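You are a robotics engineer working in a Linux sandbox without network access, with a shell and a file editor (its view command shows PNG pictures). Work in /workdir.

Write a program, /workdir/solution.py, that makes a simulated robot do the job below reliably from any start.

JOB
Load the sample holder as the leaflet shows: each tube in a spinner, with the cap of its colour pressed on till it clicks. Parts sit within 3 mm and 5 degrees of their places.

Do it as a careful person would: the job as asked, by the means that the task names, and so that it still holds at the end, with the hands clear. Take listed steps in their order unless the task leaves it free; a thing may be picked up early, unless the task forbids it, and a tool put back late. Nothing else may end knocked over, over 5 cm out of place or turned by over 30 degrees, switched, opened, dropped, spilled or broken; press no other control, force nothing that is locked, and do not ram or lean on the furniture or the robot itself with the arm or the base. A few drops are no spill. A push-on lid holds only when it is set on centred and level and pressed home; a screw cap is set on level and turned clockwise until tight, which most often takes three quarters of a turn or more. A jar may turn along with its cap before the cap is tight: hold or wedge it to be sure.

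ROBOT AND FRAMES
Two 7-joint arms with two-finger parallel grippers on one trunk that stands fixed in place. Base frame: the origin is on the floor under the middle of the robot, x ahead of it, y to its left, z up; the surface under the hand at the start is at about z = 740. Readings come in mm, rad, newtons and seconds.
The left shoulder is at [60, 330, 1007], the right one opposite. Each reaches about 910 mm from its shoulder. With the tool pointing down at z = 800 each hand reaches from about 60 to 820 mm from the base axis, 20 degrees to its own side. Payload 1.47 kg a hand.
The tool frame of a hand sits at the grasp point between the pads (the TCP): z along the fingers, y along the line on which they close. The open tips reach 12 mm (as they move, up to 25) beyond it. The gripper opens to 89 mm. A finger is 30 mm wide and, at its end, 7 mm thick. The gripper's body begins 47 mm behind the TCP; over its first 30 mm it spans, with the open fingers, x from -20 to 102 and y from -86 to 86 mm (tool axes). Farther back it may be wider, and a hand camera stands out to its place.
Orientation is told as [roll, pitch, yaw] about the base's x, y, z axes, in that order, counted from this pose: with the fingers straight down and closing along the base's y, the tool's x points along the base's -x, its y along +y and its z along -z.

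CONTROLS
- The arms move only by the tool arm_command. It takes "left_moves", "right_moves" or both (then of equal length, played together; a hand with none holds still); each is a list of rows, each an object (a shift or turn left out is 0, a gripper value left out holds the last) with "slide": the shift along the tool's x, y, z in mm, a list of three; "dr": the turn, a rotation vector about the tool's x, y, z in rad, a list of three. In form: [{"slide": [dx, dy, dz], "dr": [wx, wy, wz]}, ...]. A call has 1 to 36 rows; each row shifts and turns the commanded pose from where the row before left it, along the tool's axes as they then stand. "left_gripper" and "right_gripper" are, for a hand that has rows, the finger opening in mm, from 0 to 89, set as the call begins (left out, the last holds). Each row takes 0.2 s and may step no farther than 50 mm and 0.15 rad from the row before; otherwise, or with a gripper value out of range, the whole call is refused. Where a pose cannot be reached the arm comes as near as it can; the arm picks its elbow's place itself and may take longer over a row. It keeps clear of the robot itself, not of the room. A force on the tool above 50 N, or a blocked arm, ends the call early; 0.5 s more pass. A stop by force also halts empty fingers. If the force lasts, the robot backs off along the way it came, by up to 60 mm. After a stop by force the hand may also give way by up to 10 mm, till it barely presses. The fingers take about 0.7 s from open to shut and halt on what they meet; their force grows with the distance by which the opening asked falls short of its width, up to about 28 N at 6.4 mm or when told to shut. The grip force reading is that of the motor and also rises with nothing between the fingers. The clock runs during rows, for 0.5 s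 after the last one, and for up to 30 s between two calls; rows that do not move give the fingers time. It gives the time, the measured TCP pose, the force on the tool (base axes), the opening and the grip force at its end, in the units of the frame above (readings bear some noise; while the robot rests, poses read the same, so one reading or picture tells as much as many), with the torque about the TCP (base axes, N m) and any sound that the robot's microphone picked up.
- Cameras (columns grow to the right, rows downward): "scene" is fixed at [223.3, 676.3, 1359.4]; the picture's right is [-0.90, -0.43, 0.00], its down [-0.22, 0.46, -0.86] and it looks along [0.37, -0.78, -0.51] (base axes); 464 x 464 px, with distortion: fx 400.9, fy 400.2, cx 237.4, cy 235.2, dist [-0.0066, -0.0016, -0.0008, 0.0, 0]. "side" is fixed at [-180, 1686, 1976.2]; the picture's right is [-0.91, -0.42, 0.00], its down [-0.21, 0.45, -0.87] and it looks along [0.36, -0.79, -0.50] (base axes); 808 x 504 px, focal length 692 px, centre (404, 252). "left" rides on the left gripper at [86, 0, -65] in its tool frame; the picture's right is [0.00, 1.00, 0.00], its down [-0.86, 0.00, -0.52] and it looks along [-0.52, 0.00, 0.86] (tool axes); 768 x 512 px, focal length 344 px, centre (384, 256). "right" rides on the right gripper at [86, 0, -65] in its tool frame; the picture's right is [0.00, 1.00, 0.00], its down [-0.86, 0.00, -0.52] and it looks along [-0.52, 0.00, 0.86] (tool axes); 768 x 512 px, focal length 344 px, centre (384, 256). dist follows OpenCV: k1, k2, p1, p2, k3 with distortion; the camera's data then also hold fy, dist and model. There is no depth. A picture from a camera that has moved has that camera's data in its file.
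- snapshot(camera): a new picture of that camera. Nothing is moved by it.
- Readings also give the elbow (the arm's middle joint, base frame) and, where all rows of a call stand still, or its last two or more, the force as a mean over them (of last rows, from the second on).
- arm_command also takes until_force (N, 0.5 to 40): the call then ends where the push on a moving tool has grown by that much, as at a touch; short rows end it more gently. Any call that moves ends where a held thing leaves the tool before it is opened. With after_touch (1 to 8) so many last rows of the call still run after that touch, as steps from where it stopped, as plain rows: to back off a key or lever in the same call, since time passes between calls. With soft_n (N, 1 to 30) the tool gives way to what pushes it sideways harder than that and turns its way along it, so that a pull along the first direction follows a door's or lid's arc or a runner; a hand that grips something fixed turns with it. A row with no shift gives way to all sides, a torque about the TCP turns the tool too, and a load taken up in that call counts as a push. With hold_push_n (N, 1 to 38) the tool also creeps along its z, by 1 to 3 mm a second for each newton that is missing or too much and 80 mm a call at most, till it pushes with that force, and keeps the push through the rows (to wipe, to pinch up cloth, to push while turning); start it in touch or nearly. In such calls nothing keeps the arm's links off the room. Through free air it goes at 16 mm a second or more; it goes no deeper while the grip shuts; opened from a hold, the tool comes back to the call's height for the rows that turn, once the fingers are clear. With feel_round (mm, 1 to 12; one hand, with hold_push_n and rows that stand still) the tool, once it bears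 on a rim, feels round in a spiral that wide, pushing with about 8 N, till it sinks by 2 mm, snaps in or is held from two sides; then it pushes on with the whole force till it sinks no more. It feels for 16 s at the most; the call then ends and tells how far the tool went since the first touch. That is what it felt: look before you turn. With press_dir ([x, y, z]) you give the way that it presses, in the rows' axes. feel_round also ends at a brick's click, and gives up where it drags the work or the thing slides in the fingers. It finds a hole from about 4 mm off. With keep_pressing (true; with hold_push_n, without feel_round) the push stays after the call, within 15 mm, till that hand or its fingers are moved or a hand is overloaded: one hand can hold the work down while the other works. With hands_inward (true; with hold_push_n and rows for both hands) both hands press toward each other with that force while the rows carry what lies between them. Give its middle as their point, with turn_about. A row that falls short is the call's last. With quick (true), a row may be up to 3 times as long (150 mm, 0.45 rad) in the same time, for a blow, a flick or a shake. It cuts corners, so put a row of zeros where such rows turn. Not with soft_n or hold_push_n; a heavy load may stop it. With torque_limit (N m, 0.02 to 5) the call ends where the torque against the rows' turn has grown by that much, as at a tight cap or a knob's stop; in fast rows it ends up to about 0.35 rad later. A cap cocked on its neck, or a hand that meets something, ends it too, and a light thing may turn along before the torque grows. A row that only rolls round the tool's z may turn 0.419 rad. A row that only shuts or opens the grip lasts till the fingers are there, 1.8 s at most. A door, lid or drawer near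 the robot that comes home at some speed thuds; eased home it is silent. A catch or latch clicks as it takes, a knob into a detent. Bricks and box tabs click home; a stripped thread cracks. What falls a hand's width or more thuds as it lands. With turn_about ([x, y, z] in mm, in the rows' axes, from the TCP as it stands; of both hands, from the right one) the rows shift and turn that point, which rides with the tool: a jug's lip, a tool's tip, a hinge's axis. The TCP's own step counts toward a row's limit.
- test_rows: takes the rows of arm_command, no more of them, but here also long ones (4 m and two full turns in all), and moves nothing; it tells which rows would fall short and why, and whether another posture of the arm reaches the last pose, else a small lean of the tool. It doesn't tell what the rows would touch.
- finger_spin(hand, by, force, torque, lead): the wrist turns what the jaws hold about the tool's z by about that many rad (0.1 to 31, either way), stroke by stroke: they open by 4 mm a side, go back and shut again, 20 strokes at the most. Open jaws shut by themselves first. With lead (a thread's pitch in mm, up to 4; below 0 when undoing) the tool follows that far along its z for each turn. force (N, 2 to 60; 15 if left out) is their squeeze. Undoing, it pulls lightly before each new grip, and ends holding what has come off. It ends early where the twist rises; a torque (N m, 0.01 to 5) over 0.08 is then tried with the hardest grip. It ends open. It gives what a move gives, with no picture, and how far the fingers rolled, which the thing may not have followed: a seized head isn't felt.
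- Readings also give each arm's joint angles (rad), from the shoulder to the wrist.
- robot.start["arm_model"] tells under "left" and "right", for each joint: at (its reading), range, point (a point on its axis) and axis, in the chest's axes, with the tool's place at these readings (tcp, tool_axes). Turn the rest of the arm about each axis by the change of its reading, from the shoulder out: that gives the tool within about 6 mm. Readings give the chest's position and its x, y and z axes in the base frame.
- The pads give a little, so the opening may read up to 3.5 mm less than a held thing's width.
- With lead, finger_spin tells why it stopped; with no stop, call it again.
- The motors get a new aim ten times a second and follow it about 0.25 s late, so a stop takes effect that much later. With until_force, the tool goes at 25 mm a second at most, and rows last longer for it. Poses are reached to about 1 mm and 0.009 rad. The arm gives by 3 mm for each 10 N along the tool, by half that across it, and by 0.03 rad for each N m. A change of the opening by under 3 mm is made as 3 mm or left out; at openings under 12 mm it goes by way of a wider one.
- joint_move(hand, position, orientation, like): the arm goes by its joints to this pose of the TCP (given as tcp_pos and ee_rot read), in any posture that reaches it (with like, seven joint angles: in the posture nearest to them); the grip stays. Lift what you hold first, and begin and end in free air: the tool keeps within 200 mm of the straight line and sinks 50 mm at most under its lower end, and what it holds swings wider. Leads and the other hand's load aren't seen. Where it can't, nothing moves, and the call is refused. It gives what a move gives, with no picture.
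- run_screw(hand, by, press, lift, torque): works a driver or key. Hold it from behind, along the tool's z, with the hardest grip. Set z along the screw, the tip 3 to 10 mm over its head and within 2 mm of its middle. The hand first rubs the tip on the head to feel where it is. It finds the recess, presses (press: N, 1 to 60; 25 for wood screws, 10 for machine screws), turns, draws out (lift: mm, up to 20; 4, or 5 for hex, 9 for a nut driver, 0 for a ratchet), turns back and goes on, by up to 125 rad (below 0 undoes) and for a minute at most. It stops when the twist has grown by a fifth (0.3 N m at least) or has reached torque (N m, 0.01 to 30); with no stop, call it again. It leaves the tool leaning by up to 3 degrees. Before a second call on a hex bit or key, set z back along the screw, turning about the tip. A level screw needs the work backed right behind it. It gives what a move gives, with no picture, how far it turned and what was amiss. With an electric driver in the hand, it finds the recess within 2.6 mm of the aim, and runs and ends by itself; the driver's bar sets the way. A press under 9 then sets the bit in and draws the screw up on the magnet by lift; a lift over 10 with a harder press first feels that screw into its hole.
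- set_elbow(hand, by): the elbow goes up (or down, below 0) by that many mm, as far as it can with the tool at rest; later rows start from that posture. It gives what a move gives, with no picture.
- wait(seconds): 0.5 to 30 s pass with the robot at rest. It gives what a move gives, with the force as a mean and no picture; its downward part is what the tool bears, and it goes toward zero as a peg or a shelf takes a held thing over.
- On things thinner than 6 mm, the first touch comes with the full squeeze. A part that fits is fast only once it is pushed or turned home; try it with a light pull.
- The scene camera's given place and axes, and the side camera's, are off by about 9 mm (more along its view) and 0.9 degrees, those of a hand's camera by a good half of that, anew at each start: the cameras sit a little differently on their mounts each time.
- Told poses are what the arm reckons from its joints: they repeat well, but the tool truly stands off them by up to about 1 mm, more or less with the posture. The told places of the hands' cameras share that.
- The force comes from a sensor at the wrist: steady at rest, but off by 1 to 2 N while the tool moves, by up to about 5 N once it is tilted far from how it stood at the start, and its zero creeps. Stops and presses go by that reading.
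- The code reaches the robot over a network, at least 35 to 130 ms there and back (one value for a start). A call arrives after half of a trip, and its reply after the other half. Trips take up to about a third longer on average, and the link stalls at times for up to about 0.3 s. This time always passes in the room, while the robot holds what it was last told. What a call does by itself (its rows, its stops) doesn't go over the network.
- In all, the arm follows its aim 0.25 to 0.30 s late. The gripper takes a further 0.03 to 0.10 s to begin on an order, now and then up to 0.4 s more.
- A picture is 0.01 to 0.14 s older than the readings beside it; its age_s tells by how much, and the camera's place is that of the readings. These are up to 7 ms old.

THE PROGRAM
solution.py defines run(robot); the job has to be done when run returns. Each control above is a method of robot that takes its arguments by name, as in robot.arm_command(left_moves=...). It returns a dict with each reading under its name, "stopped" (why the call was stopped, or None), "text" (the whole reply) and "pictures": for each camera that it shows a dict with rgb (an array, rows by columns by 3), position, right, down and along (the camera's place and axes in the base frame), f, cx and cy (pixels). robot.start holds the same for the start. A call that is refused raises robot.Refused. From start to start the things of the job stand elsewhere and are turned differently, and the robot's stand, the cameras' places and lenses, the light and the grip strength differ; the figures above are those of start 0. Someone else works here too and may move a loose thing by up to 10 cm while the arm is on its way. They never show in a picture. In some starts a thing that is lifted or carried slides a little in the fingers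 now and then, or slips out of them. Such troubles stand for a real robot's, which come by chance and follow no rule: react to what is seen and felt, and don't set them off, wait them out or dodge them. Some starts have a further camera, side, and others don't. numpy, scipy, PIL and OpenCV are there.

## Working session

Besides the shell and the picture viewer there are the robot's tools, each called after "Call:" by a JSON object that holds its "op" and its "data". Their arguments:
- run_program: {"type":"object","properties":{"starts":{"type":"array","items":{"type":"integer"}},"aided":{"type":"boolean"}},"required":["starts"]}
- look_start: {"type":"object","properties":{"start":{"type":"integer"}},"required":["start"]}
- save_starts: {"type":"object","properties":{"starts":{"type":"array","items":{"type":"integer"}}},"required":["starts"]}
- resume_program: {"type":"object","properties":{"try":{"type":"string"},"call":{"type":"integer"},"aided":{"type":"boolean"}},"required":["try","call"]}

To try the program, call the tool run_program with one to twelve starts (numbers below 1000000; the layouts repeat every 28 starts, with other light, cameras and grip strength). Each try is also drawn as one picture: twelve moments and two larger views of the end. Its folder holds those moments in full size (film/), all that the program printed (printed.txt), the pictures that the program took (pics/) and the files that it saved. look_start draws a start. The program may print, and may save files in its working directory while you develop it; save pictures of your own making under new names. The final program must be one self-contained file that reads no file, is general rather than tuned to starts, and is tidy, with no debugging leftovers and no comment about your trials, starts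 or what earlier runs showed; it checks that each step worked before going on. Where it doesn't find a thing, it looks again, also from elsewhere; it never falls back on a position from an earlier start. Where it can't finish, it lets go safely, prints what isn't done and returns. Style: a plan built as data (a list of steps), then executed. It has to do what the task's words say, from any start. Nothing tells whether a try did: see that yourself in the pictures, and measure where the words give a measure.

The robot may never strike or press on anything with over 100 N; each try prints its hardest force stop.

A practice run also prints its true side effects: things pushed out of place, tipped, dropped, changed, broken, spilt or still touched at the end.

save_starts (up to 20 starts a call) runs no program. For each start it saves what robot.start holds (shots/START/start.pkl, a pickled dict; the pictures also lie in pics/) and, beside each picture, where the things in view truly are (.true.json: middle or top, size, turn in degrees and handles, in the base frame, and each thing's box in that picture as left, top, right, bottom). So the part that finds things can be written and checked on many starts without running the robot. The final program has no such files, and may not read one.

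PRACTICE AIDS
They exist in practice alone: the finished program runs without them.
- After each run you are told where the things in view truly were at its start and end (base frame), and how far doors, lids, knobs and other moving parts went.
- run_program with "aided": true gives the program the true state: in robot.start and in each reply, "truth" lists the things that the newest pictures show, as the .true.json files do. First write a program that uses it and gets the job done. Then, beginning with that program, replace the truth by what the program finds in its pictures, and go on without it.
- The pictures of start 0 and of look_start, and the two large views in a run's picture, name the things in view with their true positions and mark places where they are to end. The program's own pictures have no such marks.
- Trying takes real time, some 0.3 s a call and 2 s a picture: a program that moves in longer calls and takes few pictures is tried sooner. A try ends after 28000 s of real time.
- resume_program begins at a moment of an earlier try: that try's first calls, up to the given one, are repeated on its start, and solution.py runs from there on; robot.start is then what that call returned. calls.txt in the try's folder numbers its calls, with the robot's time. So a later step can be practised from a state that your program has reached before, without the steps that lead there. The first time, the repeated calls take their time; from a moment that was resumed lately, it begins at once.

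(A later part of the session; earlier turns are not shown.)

```bash
cd /workdir && cat build.sh && wc -l src/*.py && cat src/00_head.py src/10_things.py
```

```text
#!/bin/bash
cd /workdir; cat src/*.py > tmp/sol.py
   50 src/00_head.py
  183 src/10_things.py
  162 src/20_picture.py
   93 src/22_calib.py
  155 src/24_find.py
   51 src/26_scene.py
   75 src/30_kin.py
  302 src/40_plan.py
 1071 total
"""Load the NMR sample holder as its leaflet shows: spinners first, then tubes, then caps.

Lengths are in mm and in the base frame unless a name or a comment says otherwise.
"""
import heapq
import itertools
from collections import Counter
from dataclasses import dataclass, field, replace

import cv2
import numpy as np
from scipy.ndimage import gaussian_filter1d, map_coordinates
from scipy.spatial.transform import Rotation

HANDS = ("left", "right")
COLOURS = ("red", "yellow", "green", "blue")
UP = np.array([0.0, 0.0, 1.0])
TABLE_HEIGHT = 740.0        # as told; the holder's rings give the measured height
TOOL_DOWN = np.diag([-1.0, 1.0, -1.0])


class Setback(Exception):
    """A step did not work out; the message says what was seen or felt."""


def unit(v):
    v = np.asarray(v, float)
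    return v / np.maximum(np.linalg.norm(v, axis=-1, keepdims=True), 1e-9)


def turn(rotvec):
    return Rotation.from_rotvec(rotvec).as_matrix()


def turn_between(start, end):
    """Rotation vector, in base axes, that takes the orientation start to end."""
    return Rotation.from_matrix(end @ np.swapaxes(start, -1, -2)).as_rotvec()


def tool_axes(yaw, pitch):
    """Tool orientation with level jaws (degrees); a negative pitch swings the camera under the hand."""
    yaw, pitch = np.broadcast_arrays(yaw, pitch)
    angles = np.stack([np.zeros(yaw.shape), pitch, yaw], -1)
    return Rotation.from_euler("xyz", angles, degrees=True).as_matrix() @ TOOL_DOWN


def pitch_of(rot):
    return np.degrees(np.arctan2(rot[..., 2, 0], -rot[..., 2, 2]))


def frame_along(axis):
    """Right-handed axes whose z is the given direction."""
    x = unit(np.cross([0.0, 1.0, 0.0] if abs(axis[1]) < 0.9 else UP, axis))
    return np.column_stack([x, np.cross(axis, x), axis])


def level_frame(yaw):
    return turn(yaw * UP)


@dataclass
class Solid:
    """A box, or a cylinder about its own z."""

    centre: np.ndarray
    axes: np.ndarray
    half: np.ndarray
    cylinder: bool = False

    def distance(self, points):
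        """Signed distance of the points from the surface."""
        local = np.abs((points - self.centre) @ self.axes)
        if self.cylinder:
            excess = np.stack([np.hypot(local[..., 0], local[..., 1]), local[..., 2]], -1) - self.half[1:]
        else:
            excess = local - self.half
        return np.linalg.norm(np.maximum(excess, 0), axis=-1) + np.minimum(excess.max(-1), 0)

    def entry(self, eye, points):
        """Where the ray from the eye to each point enters, as a share of the way; inf for a miss."""
        start, way = (eye - self.centre) @ self.axes, (points - eye) @ self.axes + 1e-9
        bounds = np.stack([(-self.half - start) / way, (self.half - start) / way])
        near, far = bounds.min(0).max(-1), bounds.max(0).min(-1)
        if self.cylinder:
            length = (way[..., :2] ** 2).sum(-1)
            middle = -(way[..., :2] @ start[:2]) / length
            spread = middle ** 2 - (start[:2] @ start[:2] - self.half[0] ** 2) / length
            root = np.sqrt(np.maximum(spread, 0))
            near, far = np.maximum(near, middle - root), np.minimum(far, middle + root)
        return np.where((near < far) & (near > 0), near, np.inf)


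@dataclass
class Fixture:
    """Something that stands level on the table: the holder, a plate or the leaflet."""

    origin: np.ndarray
    axes: np.ndarray

    def at(self, local):
        return self.origin + np.asarray(local, float) @ self.axes.T

    def box(self, low, high):
        low, high = np.array(low, float), np.array(high, float)
        return Solid(self.at((low + high) / 2), self.axes, (high - low) / 2)

    def post(self, x, y, radius, height):
        return Solid(self.at([x, y, height / 2]), self.axes, np.array([radius, radius, height / 2]), True)


ROW = np.array([78.0, 26.0, -26.0, -78.0])      # slots 1 to 4, and the sockets of both plates
PLATE_HEIGHT = 12.0
RING_RADIUS, RING_HEIGHT = 14.0, 74.0
BOARD_HALF, RACK_HALF = (60.0, 105.0), (40.0, 105.0)
SOCKET_OFFSET = 32.0
LEAFLET_WIDTH, LEAFLET_LENGTH, LEAFLET_LEAN = 420.0, 328.0, np.radians(36)

# Sections along each part's axis: radius, from, to, and whether it has the part's colour.
SECTIONS = {
    "spinner": ((8.5, 0, 25, True), (12.5, 25, 44, True), (12.5, 44, 50, False), (12.5, 50, 55, True)),
    "tube": ((3.5, 2, 85, True), (5.1, 117.9, 118, False), (5.1, 118, 152, True), (5.1, 152, 152.1, False)),
    "cap": ((7.5, 0, 15, True),),
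}
BODIES = {"spinner": ((8.5, 0, 25), (12.5, 25, 55)), "tube": ((5.0, 0, 178),), "cap": ((7.5, 0, 15),)}
MARK_HEIGHT = {"spinner": 35.0, "tube": 135.0, "cap": 7.5}     # the middle of its boldest colour
# Height of each part's foot over the table: home in the holder, and just above what takes it.
HOME_HEIGHT = {"spinner": 49.0, "tube": 12.0, "cap": 178.5}
MOUTH_HEIGHT = {"spinner": 74.0, "tube": 104.0, "cap": 190.0}
LOOK_HEIGHT = 25.0          # over the mouth, where the held part waits while the camera looks


@dataclass(eq=False)
class Part:
    """A spinner, tube or cap; its axis runs from the foot to the end that belongs on top."""

    kind: str
    colour: str
    foot: np.ndarray
    axis: np.ndarray

    def __str__(self):
        return "spinner" if self.kind == "spinner" else f"{self.colour} {self.kind}"

    @property
    def length(self):
        return BODIES[self.kind][-1][2]

    @property
    def radius(self):
        return BODIES[self.kind][-1][0]

    @property
    def middle(self):
        return self.at(self.length / 2)

    @property
    def tilt(self):
        return np.degrees(np.arccos(np.clip(self.axis[2], -1, 1)))

    def at(self, height):
        return self.foot + np.multiply.outer(height, self.axis)

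    def moved(self, shift, rot=np.eye(3), pivot=np.zeros(3)):
        return replace(self, foot=pivot + rot @ (self.foot - pivot) + shift, axis=rot @ self.axis)

    def solids(self, sections=None):
        axes = frame_along(self.axis)
        return [Solid(self.at((low + high) / 2), axes, np.array([radius, radius, (high - low) / 2]), True)
                for radius, low, high, *_ in sections or BODIES[self.kind]]

    def shows_colour(self, eye, points):
        """Whether the ray to each point first meets a coloured section."""
        sections = SECTIONS[self.kind]
        entries = np.array([solid.entry(eye, points) for solid in self.solids(sections)])
        return np.isfinite(entries.min(0)) & np.array([s[3] for s in sections])[entries.argmin(0)]

    def outline(self, eye):
        """Points on the border of the part's colour as seen from the eye, with outward normals."""
        axes = frame_along(self.axis)
        x, y, _ = (eye - self.foot) @ axes
        points, tangents = [], []
        for radius, low, high, coloured in SECTIONS[self.kind]:
            if not coloured:
                continue
            angles = np.linspace(0, 2 * np.pi, int(3 * radius), endpoint=False)
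            spokes = np.column_stack([np.cos(angles), np.sin(angles), 0 * angles]) @ axes.T
            for height in (low, high):
                points.append(self.at(height) + radius * spokes)
                tangents.append(np.cross(self.axis, spokes))
            heights = np.linspace(low + 1.5, high - 1.5, int(min(12, (high - low) / 2)))
            swing = np.arccos(min(1, radius / max(np.hypot(x, y), 1e-6)))
            for angle in np.arctan2(y, x) + np.array([-swing, swing]):
                points.append(self.at(heights) + radius * axes @ [np.cos(angle), np.sin(angle), 0])
                tangents.append(np.tile(self.axis, (len(heights), 1)))
        points = np.vstack(points)
        normals = unit(np.cross(np.vstack(tangents), points - eye))
        ahead, behind = self.shows_colour(eye, points + np.multiply.outer([0.3, -0.3], normals))
        normals[ahead] *= -1
        return points[ahead != behind], normals[ahead != behind]

    def core(self):
        """Points well inside the coloured sections."""
        axes = frame_along(self.axis)
        spokes = np.array([[0, 0, 0], [1, 0, 0], [0, 1, 0], [-1, 0, 0], [0, -1, 0]]) @ axes.T
        return np.vstack([(self.at(np.linspace(low + 3, high - 3, 4))[:, None] + 0.6 * radius * spokes).reshape(-1, 3)
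                          for radius, low, high, coloured in SECTIONS[self.kind] if coloured and high - low > 6])


def finger_tip(gap):
    """How far the finger tips reach beyond the TCP at this opening."""
    return 12 + np.sqrt(55 ** 2 - (35.47 - (88.8 - gap) / 2) ** 2) - 42.04


def finger_spheres(gap):
    """Rows x, y, z, radius in the tool frame that fill both fingers and their links."""
    tip, half = finger_tip(gap), gap / 2
    rows = [(x, half + 3.5, tip - back, 3.5) for x in np.linspace(-11.5, 11.5, 5) for back in np.arange(3.5, 40, 6)]
    rows += [(x, half + 10.5, tip - back, 3.5) for x in (-5.5, 0, 5.5) for back in np.arange(11.5, 40, 6)]
    joint = np.array([0, half + 8, tip - 46, 11])
    knuckle = np.array([0, 50 + 0.32 * gap, tip - 64 - 0.12 * gap, 11])
    for start, end in ((joint, knuckle), (knuckle, [0, 38, -90, 13]), (joint, [0, 13, -62, 15])):
        rows += list(np.linspace(start, end, 5))
    rows = np.array(rows)
    return np.vstack([rows, rows * [1, -1, 1, 1]])


PALM_SPHERES = np.array(
    [(x, y, z, 21) for z, xs in ((-66, (-2, 14)), (-90, (-8, 15)), (-115, (-14, 17)), (-140, (-18, 18)))
     for x in xs for y in (-33, -11, 11, 33)]
    + [(0, 0, -165, 43), (0, 0, -195, 46), (-42, 0, -94, 21), (-42, 0, -106, 21)]
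    + [(96, 0, -80, 22), (76, 0, -94, 11), (62, 0, -103, 11), (48, 0, -112, 11)], float)
```

```bash
cd /workdir && cat src/20_picture.py src/22_calib.py
```

```text
# Logarithms of red / green and blue / green, with the room's grey at zero.
HUES = {"tan": (0.18, -0.32), "yellow": (0.22, -1.2), "orange": (0.65, -1.1),
        "red": (1.1, -0.1), "green": (-0.73, -0.6), "blue": (-0.42, 0.62)}
# Mixes of red, green and blue that are zero on anything grey and high on the colour.
CONTRASTS = {"tan": (0.7, 0.3, -1.0), "yellow": (0.6, 0.4, -1.0), "red": (1.0, -0.5, -0.5),
             "green": (-0.6, 1.0, -0.4), "blue": (-0.6, -0.4, 1.0)}
SHADED_RIM = 0.3        # pixels by which shading draws the border of a colour inward


class Picture:
    """A picture of a hand camera, with the corrections for that camera's mount and colour cast."""

    def __init__(self, shot, hand, tcp, tool, gap):
        self.hand, self.tcp, self.tool, self.gap = hand, tcp, tool, gap
        self.rgb = np.asarray(shot["rgb"], np.float32)[..., :3]
        self.focal = float(shot["f"])
        self.centre = np.array([shot["cx"], shot["cy"]], float) - 0.5
        self.told_eye = np.array(shot["position"], float)
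        self.told_axes = Rotation.from_matrix(np.column_stack([shot["right"], shot["down"], shot["along"]])).as_matrix()
        self.correct(np.zeros(6), np.ones(3))

    def correct(self, mount, gains):
        """Applies the mount's shift and turn (in the camera's axes) and the gains of the three colours."""
        self.eye = self.told_eye + self.told_axes @ mount[:3]
        self.axes = self.told_axes @ turn(mount[3:])
        self.gains = gains
        self.layers = {}

    def project(self, points):
        local = (points - self.eye) @ self.axes
        return self.centre + self.focal * local[..., :2] / np.maximum(local[..., 2:], 1e-3)

    def layer(self, name):
        """One value a pixel: "light", "clear" of the hand, "is <colour>", or the contrast of a colour."""
        if name not in self.layers:
            if name == "light":
                image = self.rgb.mean(2)
            elif name == "clear":
                image = self.clear_of_hand()
            elif name == "hue":
                image = self.hues()
            elif name.startswith("is "):
                image = self.layer("hue") == list(HUES).index(name[3:])
            else:
                image = self.rgb @ (self.gains * CONTRASTS[name]).astype(np.float32)
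            self.layers[name] = image.astype(np.float32)
        return self.layers[name]

    def clear_of_hand(self):
        mask = np.ones(self.rgb.shape[:2], np.uint8)
        spheres = finger_spheres(self.gap)
        centres = self.tcp + spheres[:, :3] @ self.tool.T
        margins = np.where(np.abs(spheres[:, 1]) > self.gap / 2 + 5, 3.0, 0.8)
        sizes = self.focal * (spheres[:, 3] + margins) / ((centres - self.eye) @ self.axes[:, 2])
        for pixel, size in zip(self.project(centres), sizes):
            if 0 < size < 400:
                cv2.circle(mask, (round(pixel[0]), round(pixel[1])), round(size), 0, -1)
        return mask

    def hues(self):
        """Index into HUES of each pixel's colour, or -1 for a grey one."""
        red, green, blue = np.moveaxis(np.log(cv2.GaussianBlur(self.rgb, (0, 0), 0.8) * self.gains + 6), 2, 0)
        chroma = np.stack([red - green, blue - green], -1)
        strength = np.linalg.norm(chroma, axis=-1)
        hue = (chroma @ unit(list(HUES.values())).T).argmax(-1)
        warm = hue < 3
        hue[warm] = np.where(strength < 0.58, 0, np.where(chroma[..., 0] < 0.36 * strength, 1, 2))[warm]
        return np.where(strength > np.where(warm, 0.24, 0.33), hue, -1)

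    def sample(self, name, points):
        """The layer's value at each point in space; zero outside the picture."""
        pixels = self.project(points)
        return map_coordinates(self.layer(name), [pixels[..., 1], pixels[..., 0]], order=1)

    def sees(self, points, screens=()):
        """Which points are in the picture, hidden neither by the fingers nor by one of the solids."""
        seen = self.sample("clear", points) > 0.99
        for solid in screens:
            seen &= solid.entry(self.eye, points) > 1
        return seen

    def across(self, points, tangents, outward):
        """The normals of an edge as this camera sees it."""
        normals = unit(np.cross(self.eye - points, tangents))
        return normals * np.sign((normals * outward).sum(1, keepdims=True))

    def edge_offsets(self, name, points, normals, reach, sign=1):
        """How far along each normal the layer falls most steeply, and by how much a pixel."""
        scale = np.linalg.norm(points - self.eye, axis=1) / self.focal
        span = np.ceil(reach / np.median(scale)) + 3
        steps = np.arange(-span, span + 0.1, 0.5)
        probes = points[:, None] + (scale[:, None] * steps)[..., None] * normals[:, None]
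        slope = -2 * sign * gaussian_filter1d(self.sample(name, probes), 1.6, axis=1, order=1, mode="nearest")
        best = (slope * (1 - 0.5 * (steps / span) ** 2))[:, 3:-3].argmax(1) + 3
        before, peak, after = (slope[np.arange(len(points)), best + k] for k in (-1, 0, 1))
        nudge = np.clip(0.5 * (after - before) / np.maximum(2 * peak - before - after, 1e-6), -1, 1)
        pixels = self.project(probes[:, [0, -1]])
        inside = ((pixels > 0) & (pixels < np.array(self.rgb.shape[1::-1]) - 1)).all((1, 2))
        return (steps[best] + 0.5 * nudge) * scale, peak * inside


def robust_step(rates, offsets, weights, scale, pull, spread):
    """Least squares that discounts offsets far beyond the scale, drawn toward pull within spread."""
    step = np.zeros(rates.shape[1])
    for width in scale * np.array([4, 2, 1, 1, 1]):
        weighted = rates.T * weights / (1 + ((offsets - rates @ step) / width) ** 2)
        step = np.linalg.solve(weighted @ rates + np.diag(spread ** -2.0), weighted @ offsets + pull / spread ** 2)
    return step


def motion_rates(points, normals, pivot, axes=np.eye(3)):
    """How a shift and a turn about the pivot, in the given axes, move each point along its normal."""
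    return np.hstack([normals @ axes, np.cross(points - pivot, normals) @ axes])


def fit_part(part, pictures, spread, screens=(), axes=np.eye(3), pivot=None, reach=5.0):
    """Moves the part onto its colour's edges. Returns it and the share of its outline that lies on them.

    spread tells how far it may be off: three shifts and three turns (degrees) in the given axes.
    """
    spread = np.concatenate([spread[:3], np.radians(spread[3:])])
    pivot = part.middle if pivot is None else pivot
    total, match = np.zeros(6), 0.0
    for width in (reach, 0.6 * reach, 1.5, 1.0):
        rates, offsets, found = [], [], []
        for picture in pictures:
            points, normals = part.outline(picture.eye)
            seen = picture.sees(points - 1.5 * normals, screens)
            if seen.sum() < 6:
                continue
            points, normals = points[seen], normals[seen]
            offset, slope = picture.edge_offsets(part.colour, points, normals, width)
            rates.append(motion_rates(points, normals, pivot, axes))
            offsets.append(offset + SHADED_RIM * np.linalg.norm(points - picture.eye, axis=1) / picture.focal)
            found.append(slope > max(1.5, 0.2 * np.percentile(slope, 80)))
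        if not rates:
            return part, 0.0
        rates, offsets, found = np.vstack(rates), np.concatenate(offsets), np.concatenate(found)
        step = robust_step(rates, offsets, 2.0 * found, max(0.4, width / 4), -total, spread)
        total += step
        part = part.moved(axes @ step[:3], turn(axes @ step[3:]), pivot)
        pivot = pivot + axes @ step[:3]
        match = np.mean(found * np.exp(-0.5 * ((offsets - rates @ step) / 0.7) ** 2))
    return part, match


def colour_votes(colour, points, pictures, screens=()):
    """For each point, how many pictures show the colour there, and how many see the point at all."""
    votes, views = np.zeros((2,) + points.shape[:-1])
    for picture in pictures:
        seen = picture.sees(points, screens)
        votes += seen * picture.sample("is " + colour, points)
        views += seen
    return votes, views


def colour_share(part, pictures, screens=()):
    """The share of the part's visible inside at which the pictures show its colour."""
    votes, views = colour_votes(part.colour, part.core(), pictures, screens)
    return votes.sum() / max(views.sum(), 1)


def table_grid(height, step, low=(300, -520), high=(940, 420)):
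    x, y = np.meshgrid(np.arange(low[0], high[0], step), np.arange(low[1], high[1], step), indexing="ij")
    return np.stack([x, y, np.broadcast_to(height, x.shape)], -1).astype(float)


def ring_row(picture, table):
    """The middles of the holder's four rings, from slot 1 on, if this picture shows them all."""
    step = 1.5
    grid = table_grid(table + RING_HEIGHT, step)
    light = np.log(picture.sample("light", grid) + 10)
    radius = step * np.hypot(*np.mgrid[-14:15, -14:15])
    hole, ring, around = (cv2.filter2D(light, -1, zone / zone.sum())
                          for zone in (radius < 6, abs(radius - 11.5) < 2, abs(radius - 18.5) < 2))
    score = (ring - np.maximum(hole, around)) * picture.sees(grid)
    peaks = (score == cv2.dilate(score, np.ones((21, 21)))) & (score > 0.25)
    spots = grid[peaks][np.argsort(-score[peaks])[:7]]
    for row in itertools.combinations(spots[np.argsort(-spots[:, 1])], 4):
        gaps = np.diff(row, axis=0)
        if np.abs(gaps - gaps.mean(0)).max() < 4 and 42 < np.linalg.norm(gaps.mean(0)) < 62:
            return np.array(row)
    return None


def ring_marks(picture, holder, reach):
    """Points on the rings' outer edges, their normals, the offsets seen, and which were seen."""
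    angles = np.tile(np.linspace(0, 2 * np.pi, 16, endpoint=False), 4)
    spokes = np.column_stack([np.cos(angles), np.sin(angles), 0 * angles])
    points = holder.at([(0, y, RING_HEIGHT) for y in np.repeat(ROW, 16)]) + RING_RADIUS * spokes
    normals = picture.across(points, np.cross(UP, spokes), spokes)
    offsets, slopes = picture.edge_offsets("light", points, normals, reach)
    return points, normals, offsets, (slopes > 6) & picture.sees(points + 3 * normals)


def finger_marks(picture, reach):
    """The same for the far edges and the ends of the two finger pads."""
    tip, rows = finger_tip(picture.gap), []
    for y in (-picture.gap / 2, picture.gap / 2):
        rows += [(-15, y, tip - back, 0, 0, 1, -1, 0, 0) for back in np.linspace(7, 33, 10)]
        rows += [(x, y, tip, 1, 0, 0, 0, 0, 1) for x in np.linspace(-9, 9, 10)]
    points, tangents, outward = (columns @ picture.tool.T for columns in np.hsplit(np.array(rows), 3))
    points += picture.tcp
    normals = picture.across(points, tangents, outward)
    offsets, slopes = picture.edge_offsets("light", points, normals, reach, sign=-1)
    dark_inside = picture.sample("light", points + (offsets[:, None] - 1.5) * normals) < 55
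    return points, normals, offsets, (slopes > 5) & dark_inside


def calibrate(pictures, table):
    """Finds the holder and, from its rings and the fingers' edges, how each hand camera is mounted."""
    rows = {picture: row for picture in pictures if (row := ring_row(picture, table)) is not None}
    if len(rows) < 2:
        raise Setback("the holder's rings are not in view")
    row = np.median(list(rows.values()), axis=0)
    along = row[0] - row[3]
    holder = Fixture(row.mean(0) - RING_HEIGHT * UP, level_frame(np.arctan2(-along[0], along[1])))
    mounts = np.zeros((2, 6))
    spread = np.array(2 * [6, 6, 6, 0.015, 0.015, 0.015] + [50, 50, 50, 1])
    aims = {picture: (row - picture.eye) @ picture.axes for picture, row in rows.items()}
    for reach in (14, 8, 4, 2.5, 1.5, 1.5):
        rates, offsets, weights = [], [], []
        for picture in pictures:
            marks = [(*finger_marks(picture, reach), 0.3, False)]
            if reach < 5:
                marks.append((*ring_marks(picture, holder, reach), 0.25, True))
            elif picture in aims:
                points = np.tile(holder.at([(0, y, RING_HEIGHT) for y in ROW]), (2, 1))
                sights = np.tile(aims[picture] @ picture.axes.T, (2, 1))
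                normals = unit(np.cross(sights, np.repeat(picture.axes.T[:2], 4, 0)))
                marks.append((points, normals, ((picture.eye - points) * normals).sum(1), np.ones(8), 1.0, True))
            for points, normals, offset, seen, weight, on_holder in marks:
                block = np.zeros((len(points), 16))
                first = 6 * HANDS.index(picture.hand)
                block[:, first:first + 6] = -motion_rates(points, normals, picture.eye, picture.axes)
                block[:, 12:] = on_holder * motion_rates(points, normals, holder.origin)[:, [0, 1, 2, 5]]
                rates.append(block)
                offsets.append(offset)
                weights.append(weight * seen)
        pull = np.concatenate([-mounts.ravel(), np.zeros(4)])
        step = robust_step(np.vstack(rates), np.concatenate(offsets), np.concatenate(weights), reach / 3, pull, spread)
        mounts += step[:12].reshape(2, 6)
        holder = Fixture(holder.origin + step[12:15], level_frame(step[15]) @ holder.axes)
        for picture in pictures:
            picture.correct(mounts[HANDS.index(picture.hand)], picture.gains)
    return dict(zip(HANDS, mounts)), holder


def colour_gains(pictures):
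    """Gains that make the room, which fills most of these pictures, a neutral grey."""
    pixels = np.vstack([picture.rgb[::4, ::4].reshape(-1, 3) for picture in pictures]) + 1
    pixels = pixels[pixels[:, 1] > 50]
    return 1 / np.median(pixels / pixels[:, 1:2], axis=0)
```

```bash
cd /workdir && cat src/24_find.py src/26_scene.py
```

```text
def light_map(pictures, grid):
    """Brightness of a plane as most pictures show it; the table is about one."""
    layers = np.ma.array([picture.sample("light", grid) / np.median(picture.layer("light")) for picture in pictures],
                         mask=[~picture.sees(grid) for picture in pictures])
    return np.ma.median(layers, axis=0).filled(1.0)


def match_outline(pictures, table, height, pattern, yaws):
    """The place and turn at which a pattern of bright (+1) and dark (-1) zones fits best, or None."""
    grid = table_grid(table + height, 2)
    bright = np.clip((light_map(pictures, grid) - 1.05) / 0.3, 0, 1).astype(np.float32)
    offsets = 2.0 * np.moveaxis(np.mgrid[-118:119, -118:119], 0, -1)

    def best_place(yaw):
        zones = pattern(*np.moveaxis(offsets @ level_frame(yaw)[:2, :2], -1, 0))
        score = cv2.filter2D(bright, -1, zones / zones[zones > 0].sum(), borderType=cv2.BORDER_REPLICATE)
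        return score.max(), yaw, tuple(grid.reshape(-1, 3)[score.argmax()])

    _, rough, _ = max(map(best_place, np.radians(yaws)))
    score, yaw, place = max(map(best_place, rough + np.radians(np.arange(-2, 2.1, 0.5))))
    return Fixture(np.array(place) - height * UP, level_frame(yaw)) if score > 0.45 else None


def find_plate(pictures, table, half):
    """A white plate; its y runs along the sockets, and those of the board lie on its +x side."""
    def border(x, y):
        outside = np.maximum(np.abs(x) - half[0], np.abs(y) - half[1])
        return np.clip(-outside / 2, -1, 1) * (np.abs(outside) < 7)

    plate = match_outline(pictures, table, PLATE_HEIGHT, border, np.arange(0, 180, 4))
    if plate is None:
        return None
    sides = np.repeat([(1, 0, 0), (0, 1, 0), (-1, 0, 0), (0, -1, 0)], 12, 0)
    rim = (sides + np.cross(UP, sides) * np.tile(np.linspace(-0.9, 0.9, 12), 4)[:, None]) * (*half, 0)
    for reach in (5.0, 2.5):
        points, outward = plate.at(rim + PLATE_HEIGHT * UP), sides @ plate.axes.T
        marks = []
        for picture in pictures:
            normals = picture.across(points, np.cross(UP, outward), outward)
            offsets, slopes = picture.edge_offsets("light", points, normals, reach)
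            sharp = picture.sees(points) & (slopes > 5) & ((unit(picture.eye - points) * outward).sum(1) < 0.05)
            marks.append((motion_rates(points, normals, plate.origin)[:, [0, 1, 5]], offsets, 1.0 * sharp))
        x, y, yaw = robust_step(*map(np.concatenate, zip(*marks)), 1.0, np.zeros(3), np.array([3, 3, 0.03]))
        plate = Fixture(plate.origin + [x, y, 0], level_frame(yaw) @ plate.axes)
    bores = plate.at([[(x, y, 34) for y in ROW] for x in (-SOCKET_OFFSET, SOCKET_OFFSET)])
    if np.diff(light_map(pictures, bores).mean(1))[0] > 0:
        plate.axes = plate.axes @ level_frame(np.pi)
    return plate


def find_leaflet(pictures, table):
    """The leaflet, by the middle of its foot; its x points away from the reader."""
    def foot(x, y):
        beyond = np.abs(y) - LEAFLET_WIDTH / 2
        ends = (x > 0) & (x < 8) & (beyond > 0) & (beyond < 20)
        return np.clip(x / 2, -1, 1) * (np.abs(x) < 8) * (beyond < 0) - ends

    return match_outline(pictures, table, 1.0, foot, np.arange(-45, 46, 3))


def read_leaflet(pictures, leaflet):
    """The colours for slots 1 to 4: the row of dots on the dark holder that is drawn from above."""
    across, up = np.meshgrid(np.arange(LEAFLET_WIDTH / 2, -LEAFLET_WIDTH / 2, -1), np.arange(LEAFLET_LENGTH))
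    sheet = leaflet.at(np.stack([up * np.sin(LEAFLET_LEAN), across, up * np.cos(LEAFLET_LEAN)], -1))
    rim = (abs(np.hypot(*np.mgrid[-14:15, -14:15]) - 11) < 2).astype(float)
    readings = []
    for picture in pictures:
        dark = picture.sees(sheet) & (picture.sample("light", sheet) < 0.8 * np.median(picture.layer("light")))
        framed = cv2.filter2D(dark.astype(float), -1, rim / rim.sum()) > 0.8
        dots = [cv2.GaussianBlur(picture.sample("is " + colour, sheet), (0, 0), 2) * framed for colour in COLOURS]
        rows, columns = np.transpose([np.unravel_index(dot.argmax(), dot.shape) for dot in dots])
        gaps = np.diff(np.sort(columns))
        if min(dot.max() for dot in dots) > 0.2 and np.ptp(rows) < 8 and np.ptp(gaps) < 6 and gaps.min() > 12:
            readings.append(tuple(COLOURS[i] for i in np.argsort(columns)))
    return max(readings, key=readings.count, default=None)


def find_wall(pictures, table):
    """The y of the shadowed seam in which a wall meets the table on the right, or None."""
    grid = table_grid(table, 2, (380, -760), (760, -400))
    profile = gaussian_filter1d(np.median(light_map(pictures, grid), axis=0), 1.5)
    depth = np.minimum(profile[:-30], profile[30:]) - profile[15:-15]
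    return grid[0, 15 + depth.argmax(), 1] if depth.max() > 0.04 else None


def opening_shade(cap, pictures, screens):
    """How dark the middle of the foot end and of the top end look; nan for an end that is not seen."""
    shades = []
    for end, outward in ((cap.foot, -cap.axis), (cap.at(cap.length), cap.axis)):
        ratios, weights = [], []
        for picture in pictures:
            facing = unit(picture.eye - end) @ outward
            if facing > 0.4 and picture.sees((end + 0.5 * outward)[None], screens)[0]:
                inside = picture.sample(cap.colour, end[None])[0]
                rim = picture.sample(cap.colour, picture_border(cap, picture))
                ratios.append(inside / max(np.percentile(rim, 75), 1))
                weights.append(facing ** 2 / np.linalg.norm(picture.eye - end) ** 2)
        shades.append(np.average(ratios, weights=weights) if ratios else np.nan)
    return shades


def picture_border(part, picture):
    points, normals = part.outline(picture.eye)
    return points - 1.8 * normals


def resting_poses(kind, colour, seed, floor, standing):
    """The ways in which a part may rest on the floor's height with its colour at the seed."""
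    base = np.append(seed[:2], floor)
    upright = Part(kind, colour, base, UP)
    if standing:
        return [upright]
    count = {"spinner": 24, "tube": 120, "cap": 12}[kind]
    axes = [level_frame(angle)[:, 0] for angle in np.linspace(0, 2 * np.pi, count, endpoint=False)]
    poses = [Part(kind, colour, base + upright.radius * UP - MARK_HEIGHT[kind] * axis, axis) for axis in axes]
    if kind == "cap":
        return poses[:count // 2]
    return poses + [Part(kind, colour, upright.at(upright.length), -UP)] * (kind == "spinner")


def settle(part, pictures, screens, reach=5.0):
    """Fits a part that rests on something level, so that its height and lean are nearly known."""
    lying = abs(part.axis[2]) < 0.7
    lean = 0.6 if part.kind == "tube" and not lying else 1.0
    return fit_part(part, pictures, [6, 6, 0.25, lean, lean, 20 if lying else 1], screens, reach=reach)


def find_parts(kind, colour, pictures, floors, screens):
    """All parts of this kind and colour that rest on one of the floors (grids of points), best first."""
    found = []
    for floor, standing in itertools.product(floors, (True, False)):
        grid = floor + (MARK_HEIGHT[kind] if standing else BODIES[kind][-1][0]) * UP
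        likely = colour_votes(colour, grid, pictures)[0] > 1.5
        votes, views = colour_votes(colour, grid[likely], pictures, screens)
        hull = np.zeros(likely.shape)
        hull[likely] = (votes > 1.5) & (votes > 0.6 * views)
        hull = cv2.GaussianBlur(hull, (0, 0), 3.5 if kind == "spinner" else 2.5)
        peaks = (hull == cv2.dilate(hull, np.ones((7, 7)))) & (hull > 0.3)
        for seed in floor[peaks][np.argsort(-hull[peaks])[:10]]:
            poses = resting_poses(kind, colour, seed, seed[2], standing)
            votes, views = colour_votes(colour, np.array([pose.core() for pose in poses]), pictures, screens)
            shares = (votes / np.maximum(views, 1)).mean(1) if not standing else votes.sum(1) / (views.sum(1) + 1)
            for index in np.argsort(-shares)[:6 if kind == "cap" else 3]:
                if shares[index] > 0.45:
                    part, match = settle(poses[index], pictures, screens)
                    found.append((match * colour_share(part, pictures, screens), part))
    parts = []
    for score, part in sorted(found, key=lambda entry: -entry[0]):
        if score > 0.17 and all(solid.distance(part.core()).min() > 0 for other in parts for solid in other.solids()):
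            part.score = score
            part.rivals = sorted([(round(s, 2), round(p.tilt)) for s, p in found if np.linalg.norm(p.middle - part.middle) < 25])[::-1]
            parts.append(part)
    return parts


@dataclass
class Scene:
    """What is known of the work place."""

    table: float
    holder: Fixture
    leaflet: Fixture = None
    board: Fixture = None
    rack: Fixture = None
    wall: float = None
    order: tuple = None
    loose: list = field(default_factory=list)
    loaded: dict = field(default_factory=dict)      # (kind, slot) -> part

    def platforms(self):
        """The low plates on which a part may stand."""
        plates = ((self.holder, (40, 120)), (self.board, BOARD_HALF), (self.rack, RACK_HALF))
        return [plate.box([-x, -y, 0], [x, y, PLATE_HEIGHT]) for plate, (x, y) in plates if plate]

    def fixtures(self):
        holder = self.holder
        solids = self.platforms() + [holder.box([-25, -115, 65], [23, 115, RING_HEIGHT - 1])]
        solids += [holder.box([-20, y - 5, 0], [20, y + 5, 66]) for y in (-110, 110)]
        if self.board:
            solids += [self.board.post(SOCKET_OFFSET, y, 12.5, 34) for y in ROW]
            solids += [self.board.post(-SOCKET_OFFSET - 1, y, 3, 17) for y in ROW]
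        if self.rack:
            solids += [self.rack.post(0, y, 8.5, 52) for y in ROW]
        if self.leaflet:
            sheet = Fixture(self.leaflet.origin, self.leaflet.axes @ turn([0, LEAFLET_LEAN, 0]))
            solids.append(sheet.box([0, -LEAFLET_WIDTH / 2, 0], [150, LEAFLET_WIDTH / 2, LEAFLET_LENGTH]))
        return solids

    def solids(self, without=(), loose=True):
        """The fixtures and the parts."""
        parts = list(self.loaded.values()) + loose * self.loose
        return self.fixtures() + [solid for part in parts if part not in without for solid in part.solids()]

    def floors(self):
        """Grids of the points on which a loose part may rest: the table with its plates, and the holder's top."""
        low = table_grid(self.table, 2, (230, -560), (930, 400))
        for plate in self.platforms():
            low[..., 2][plate.distance(low + UP) < 0] = self.table + PLATE_HEIGHT
        return low, self.holder.at(table_grid(RING_HEIGHT - 1, 2, (-30, -120), (30, 120)))

    def home(self, kind, slot):
        """The part as it should sit in the end."""
        colour = "tan" if kind == "spinner" else self.order[slot]
        return Part(kind, colour, self.holder.at([0, ROW[slot], HOME_HEIGHT[kind]]), UP)
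```

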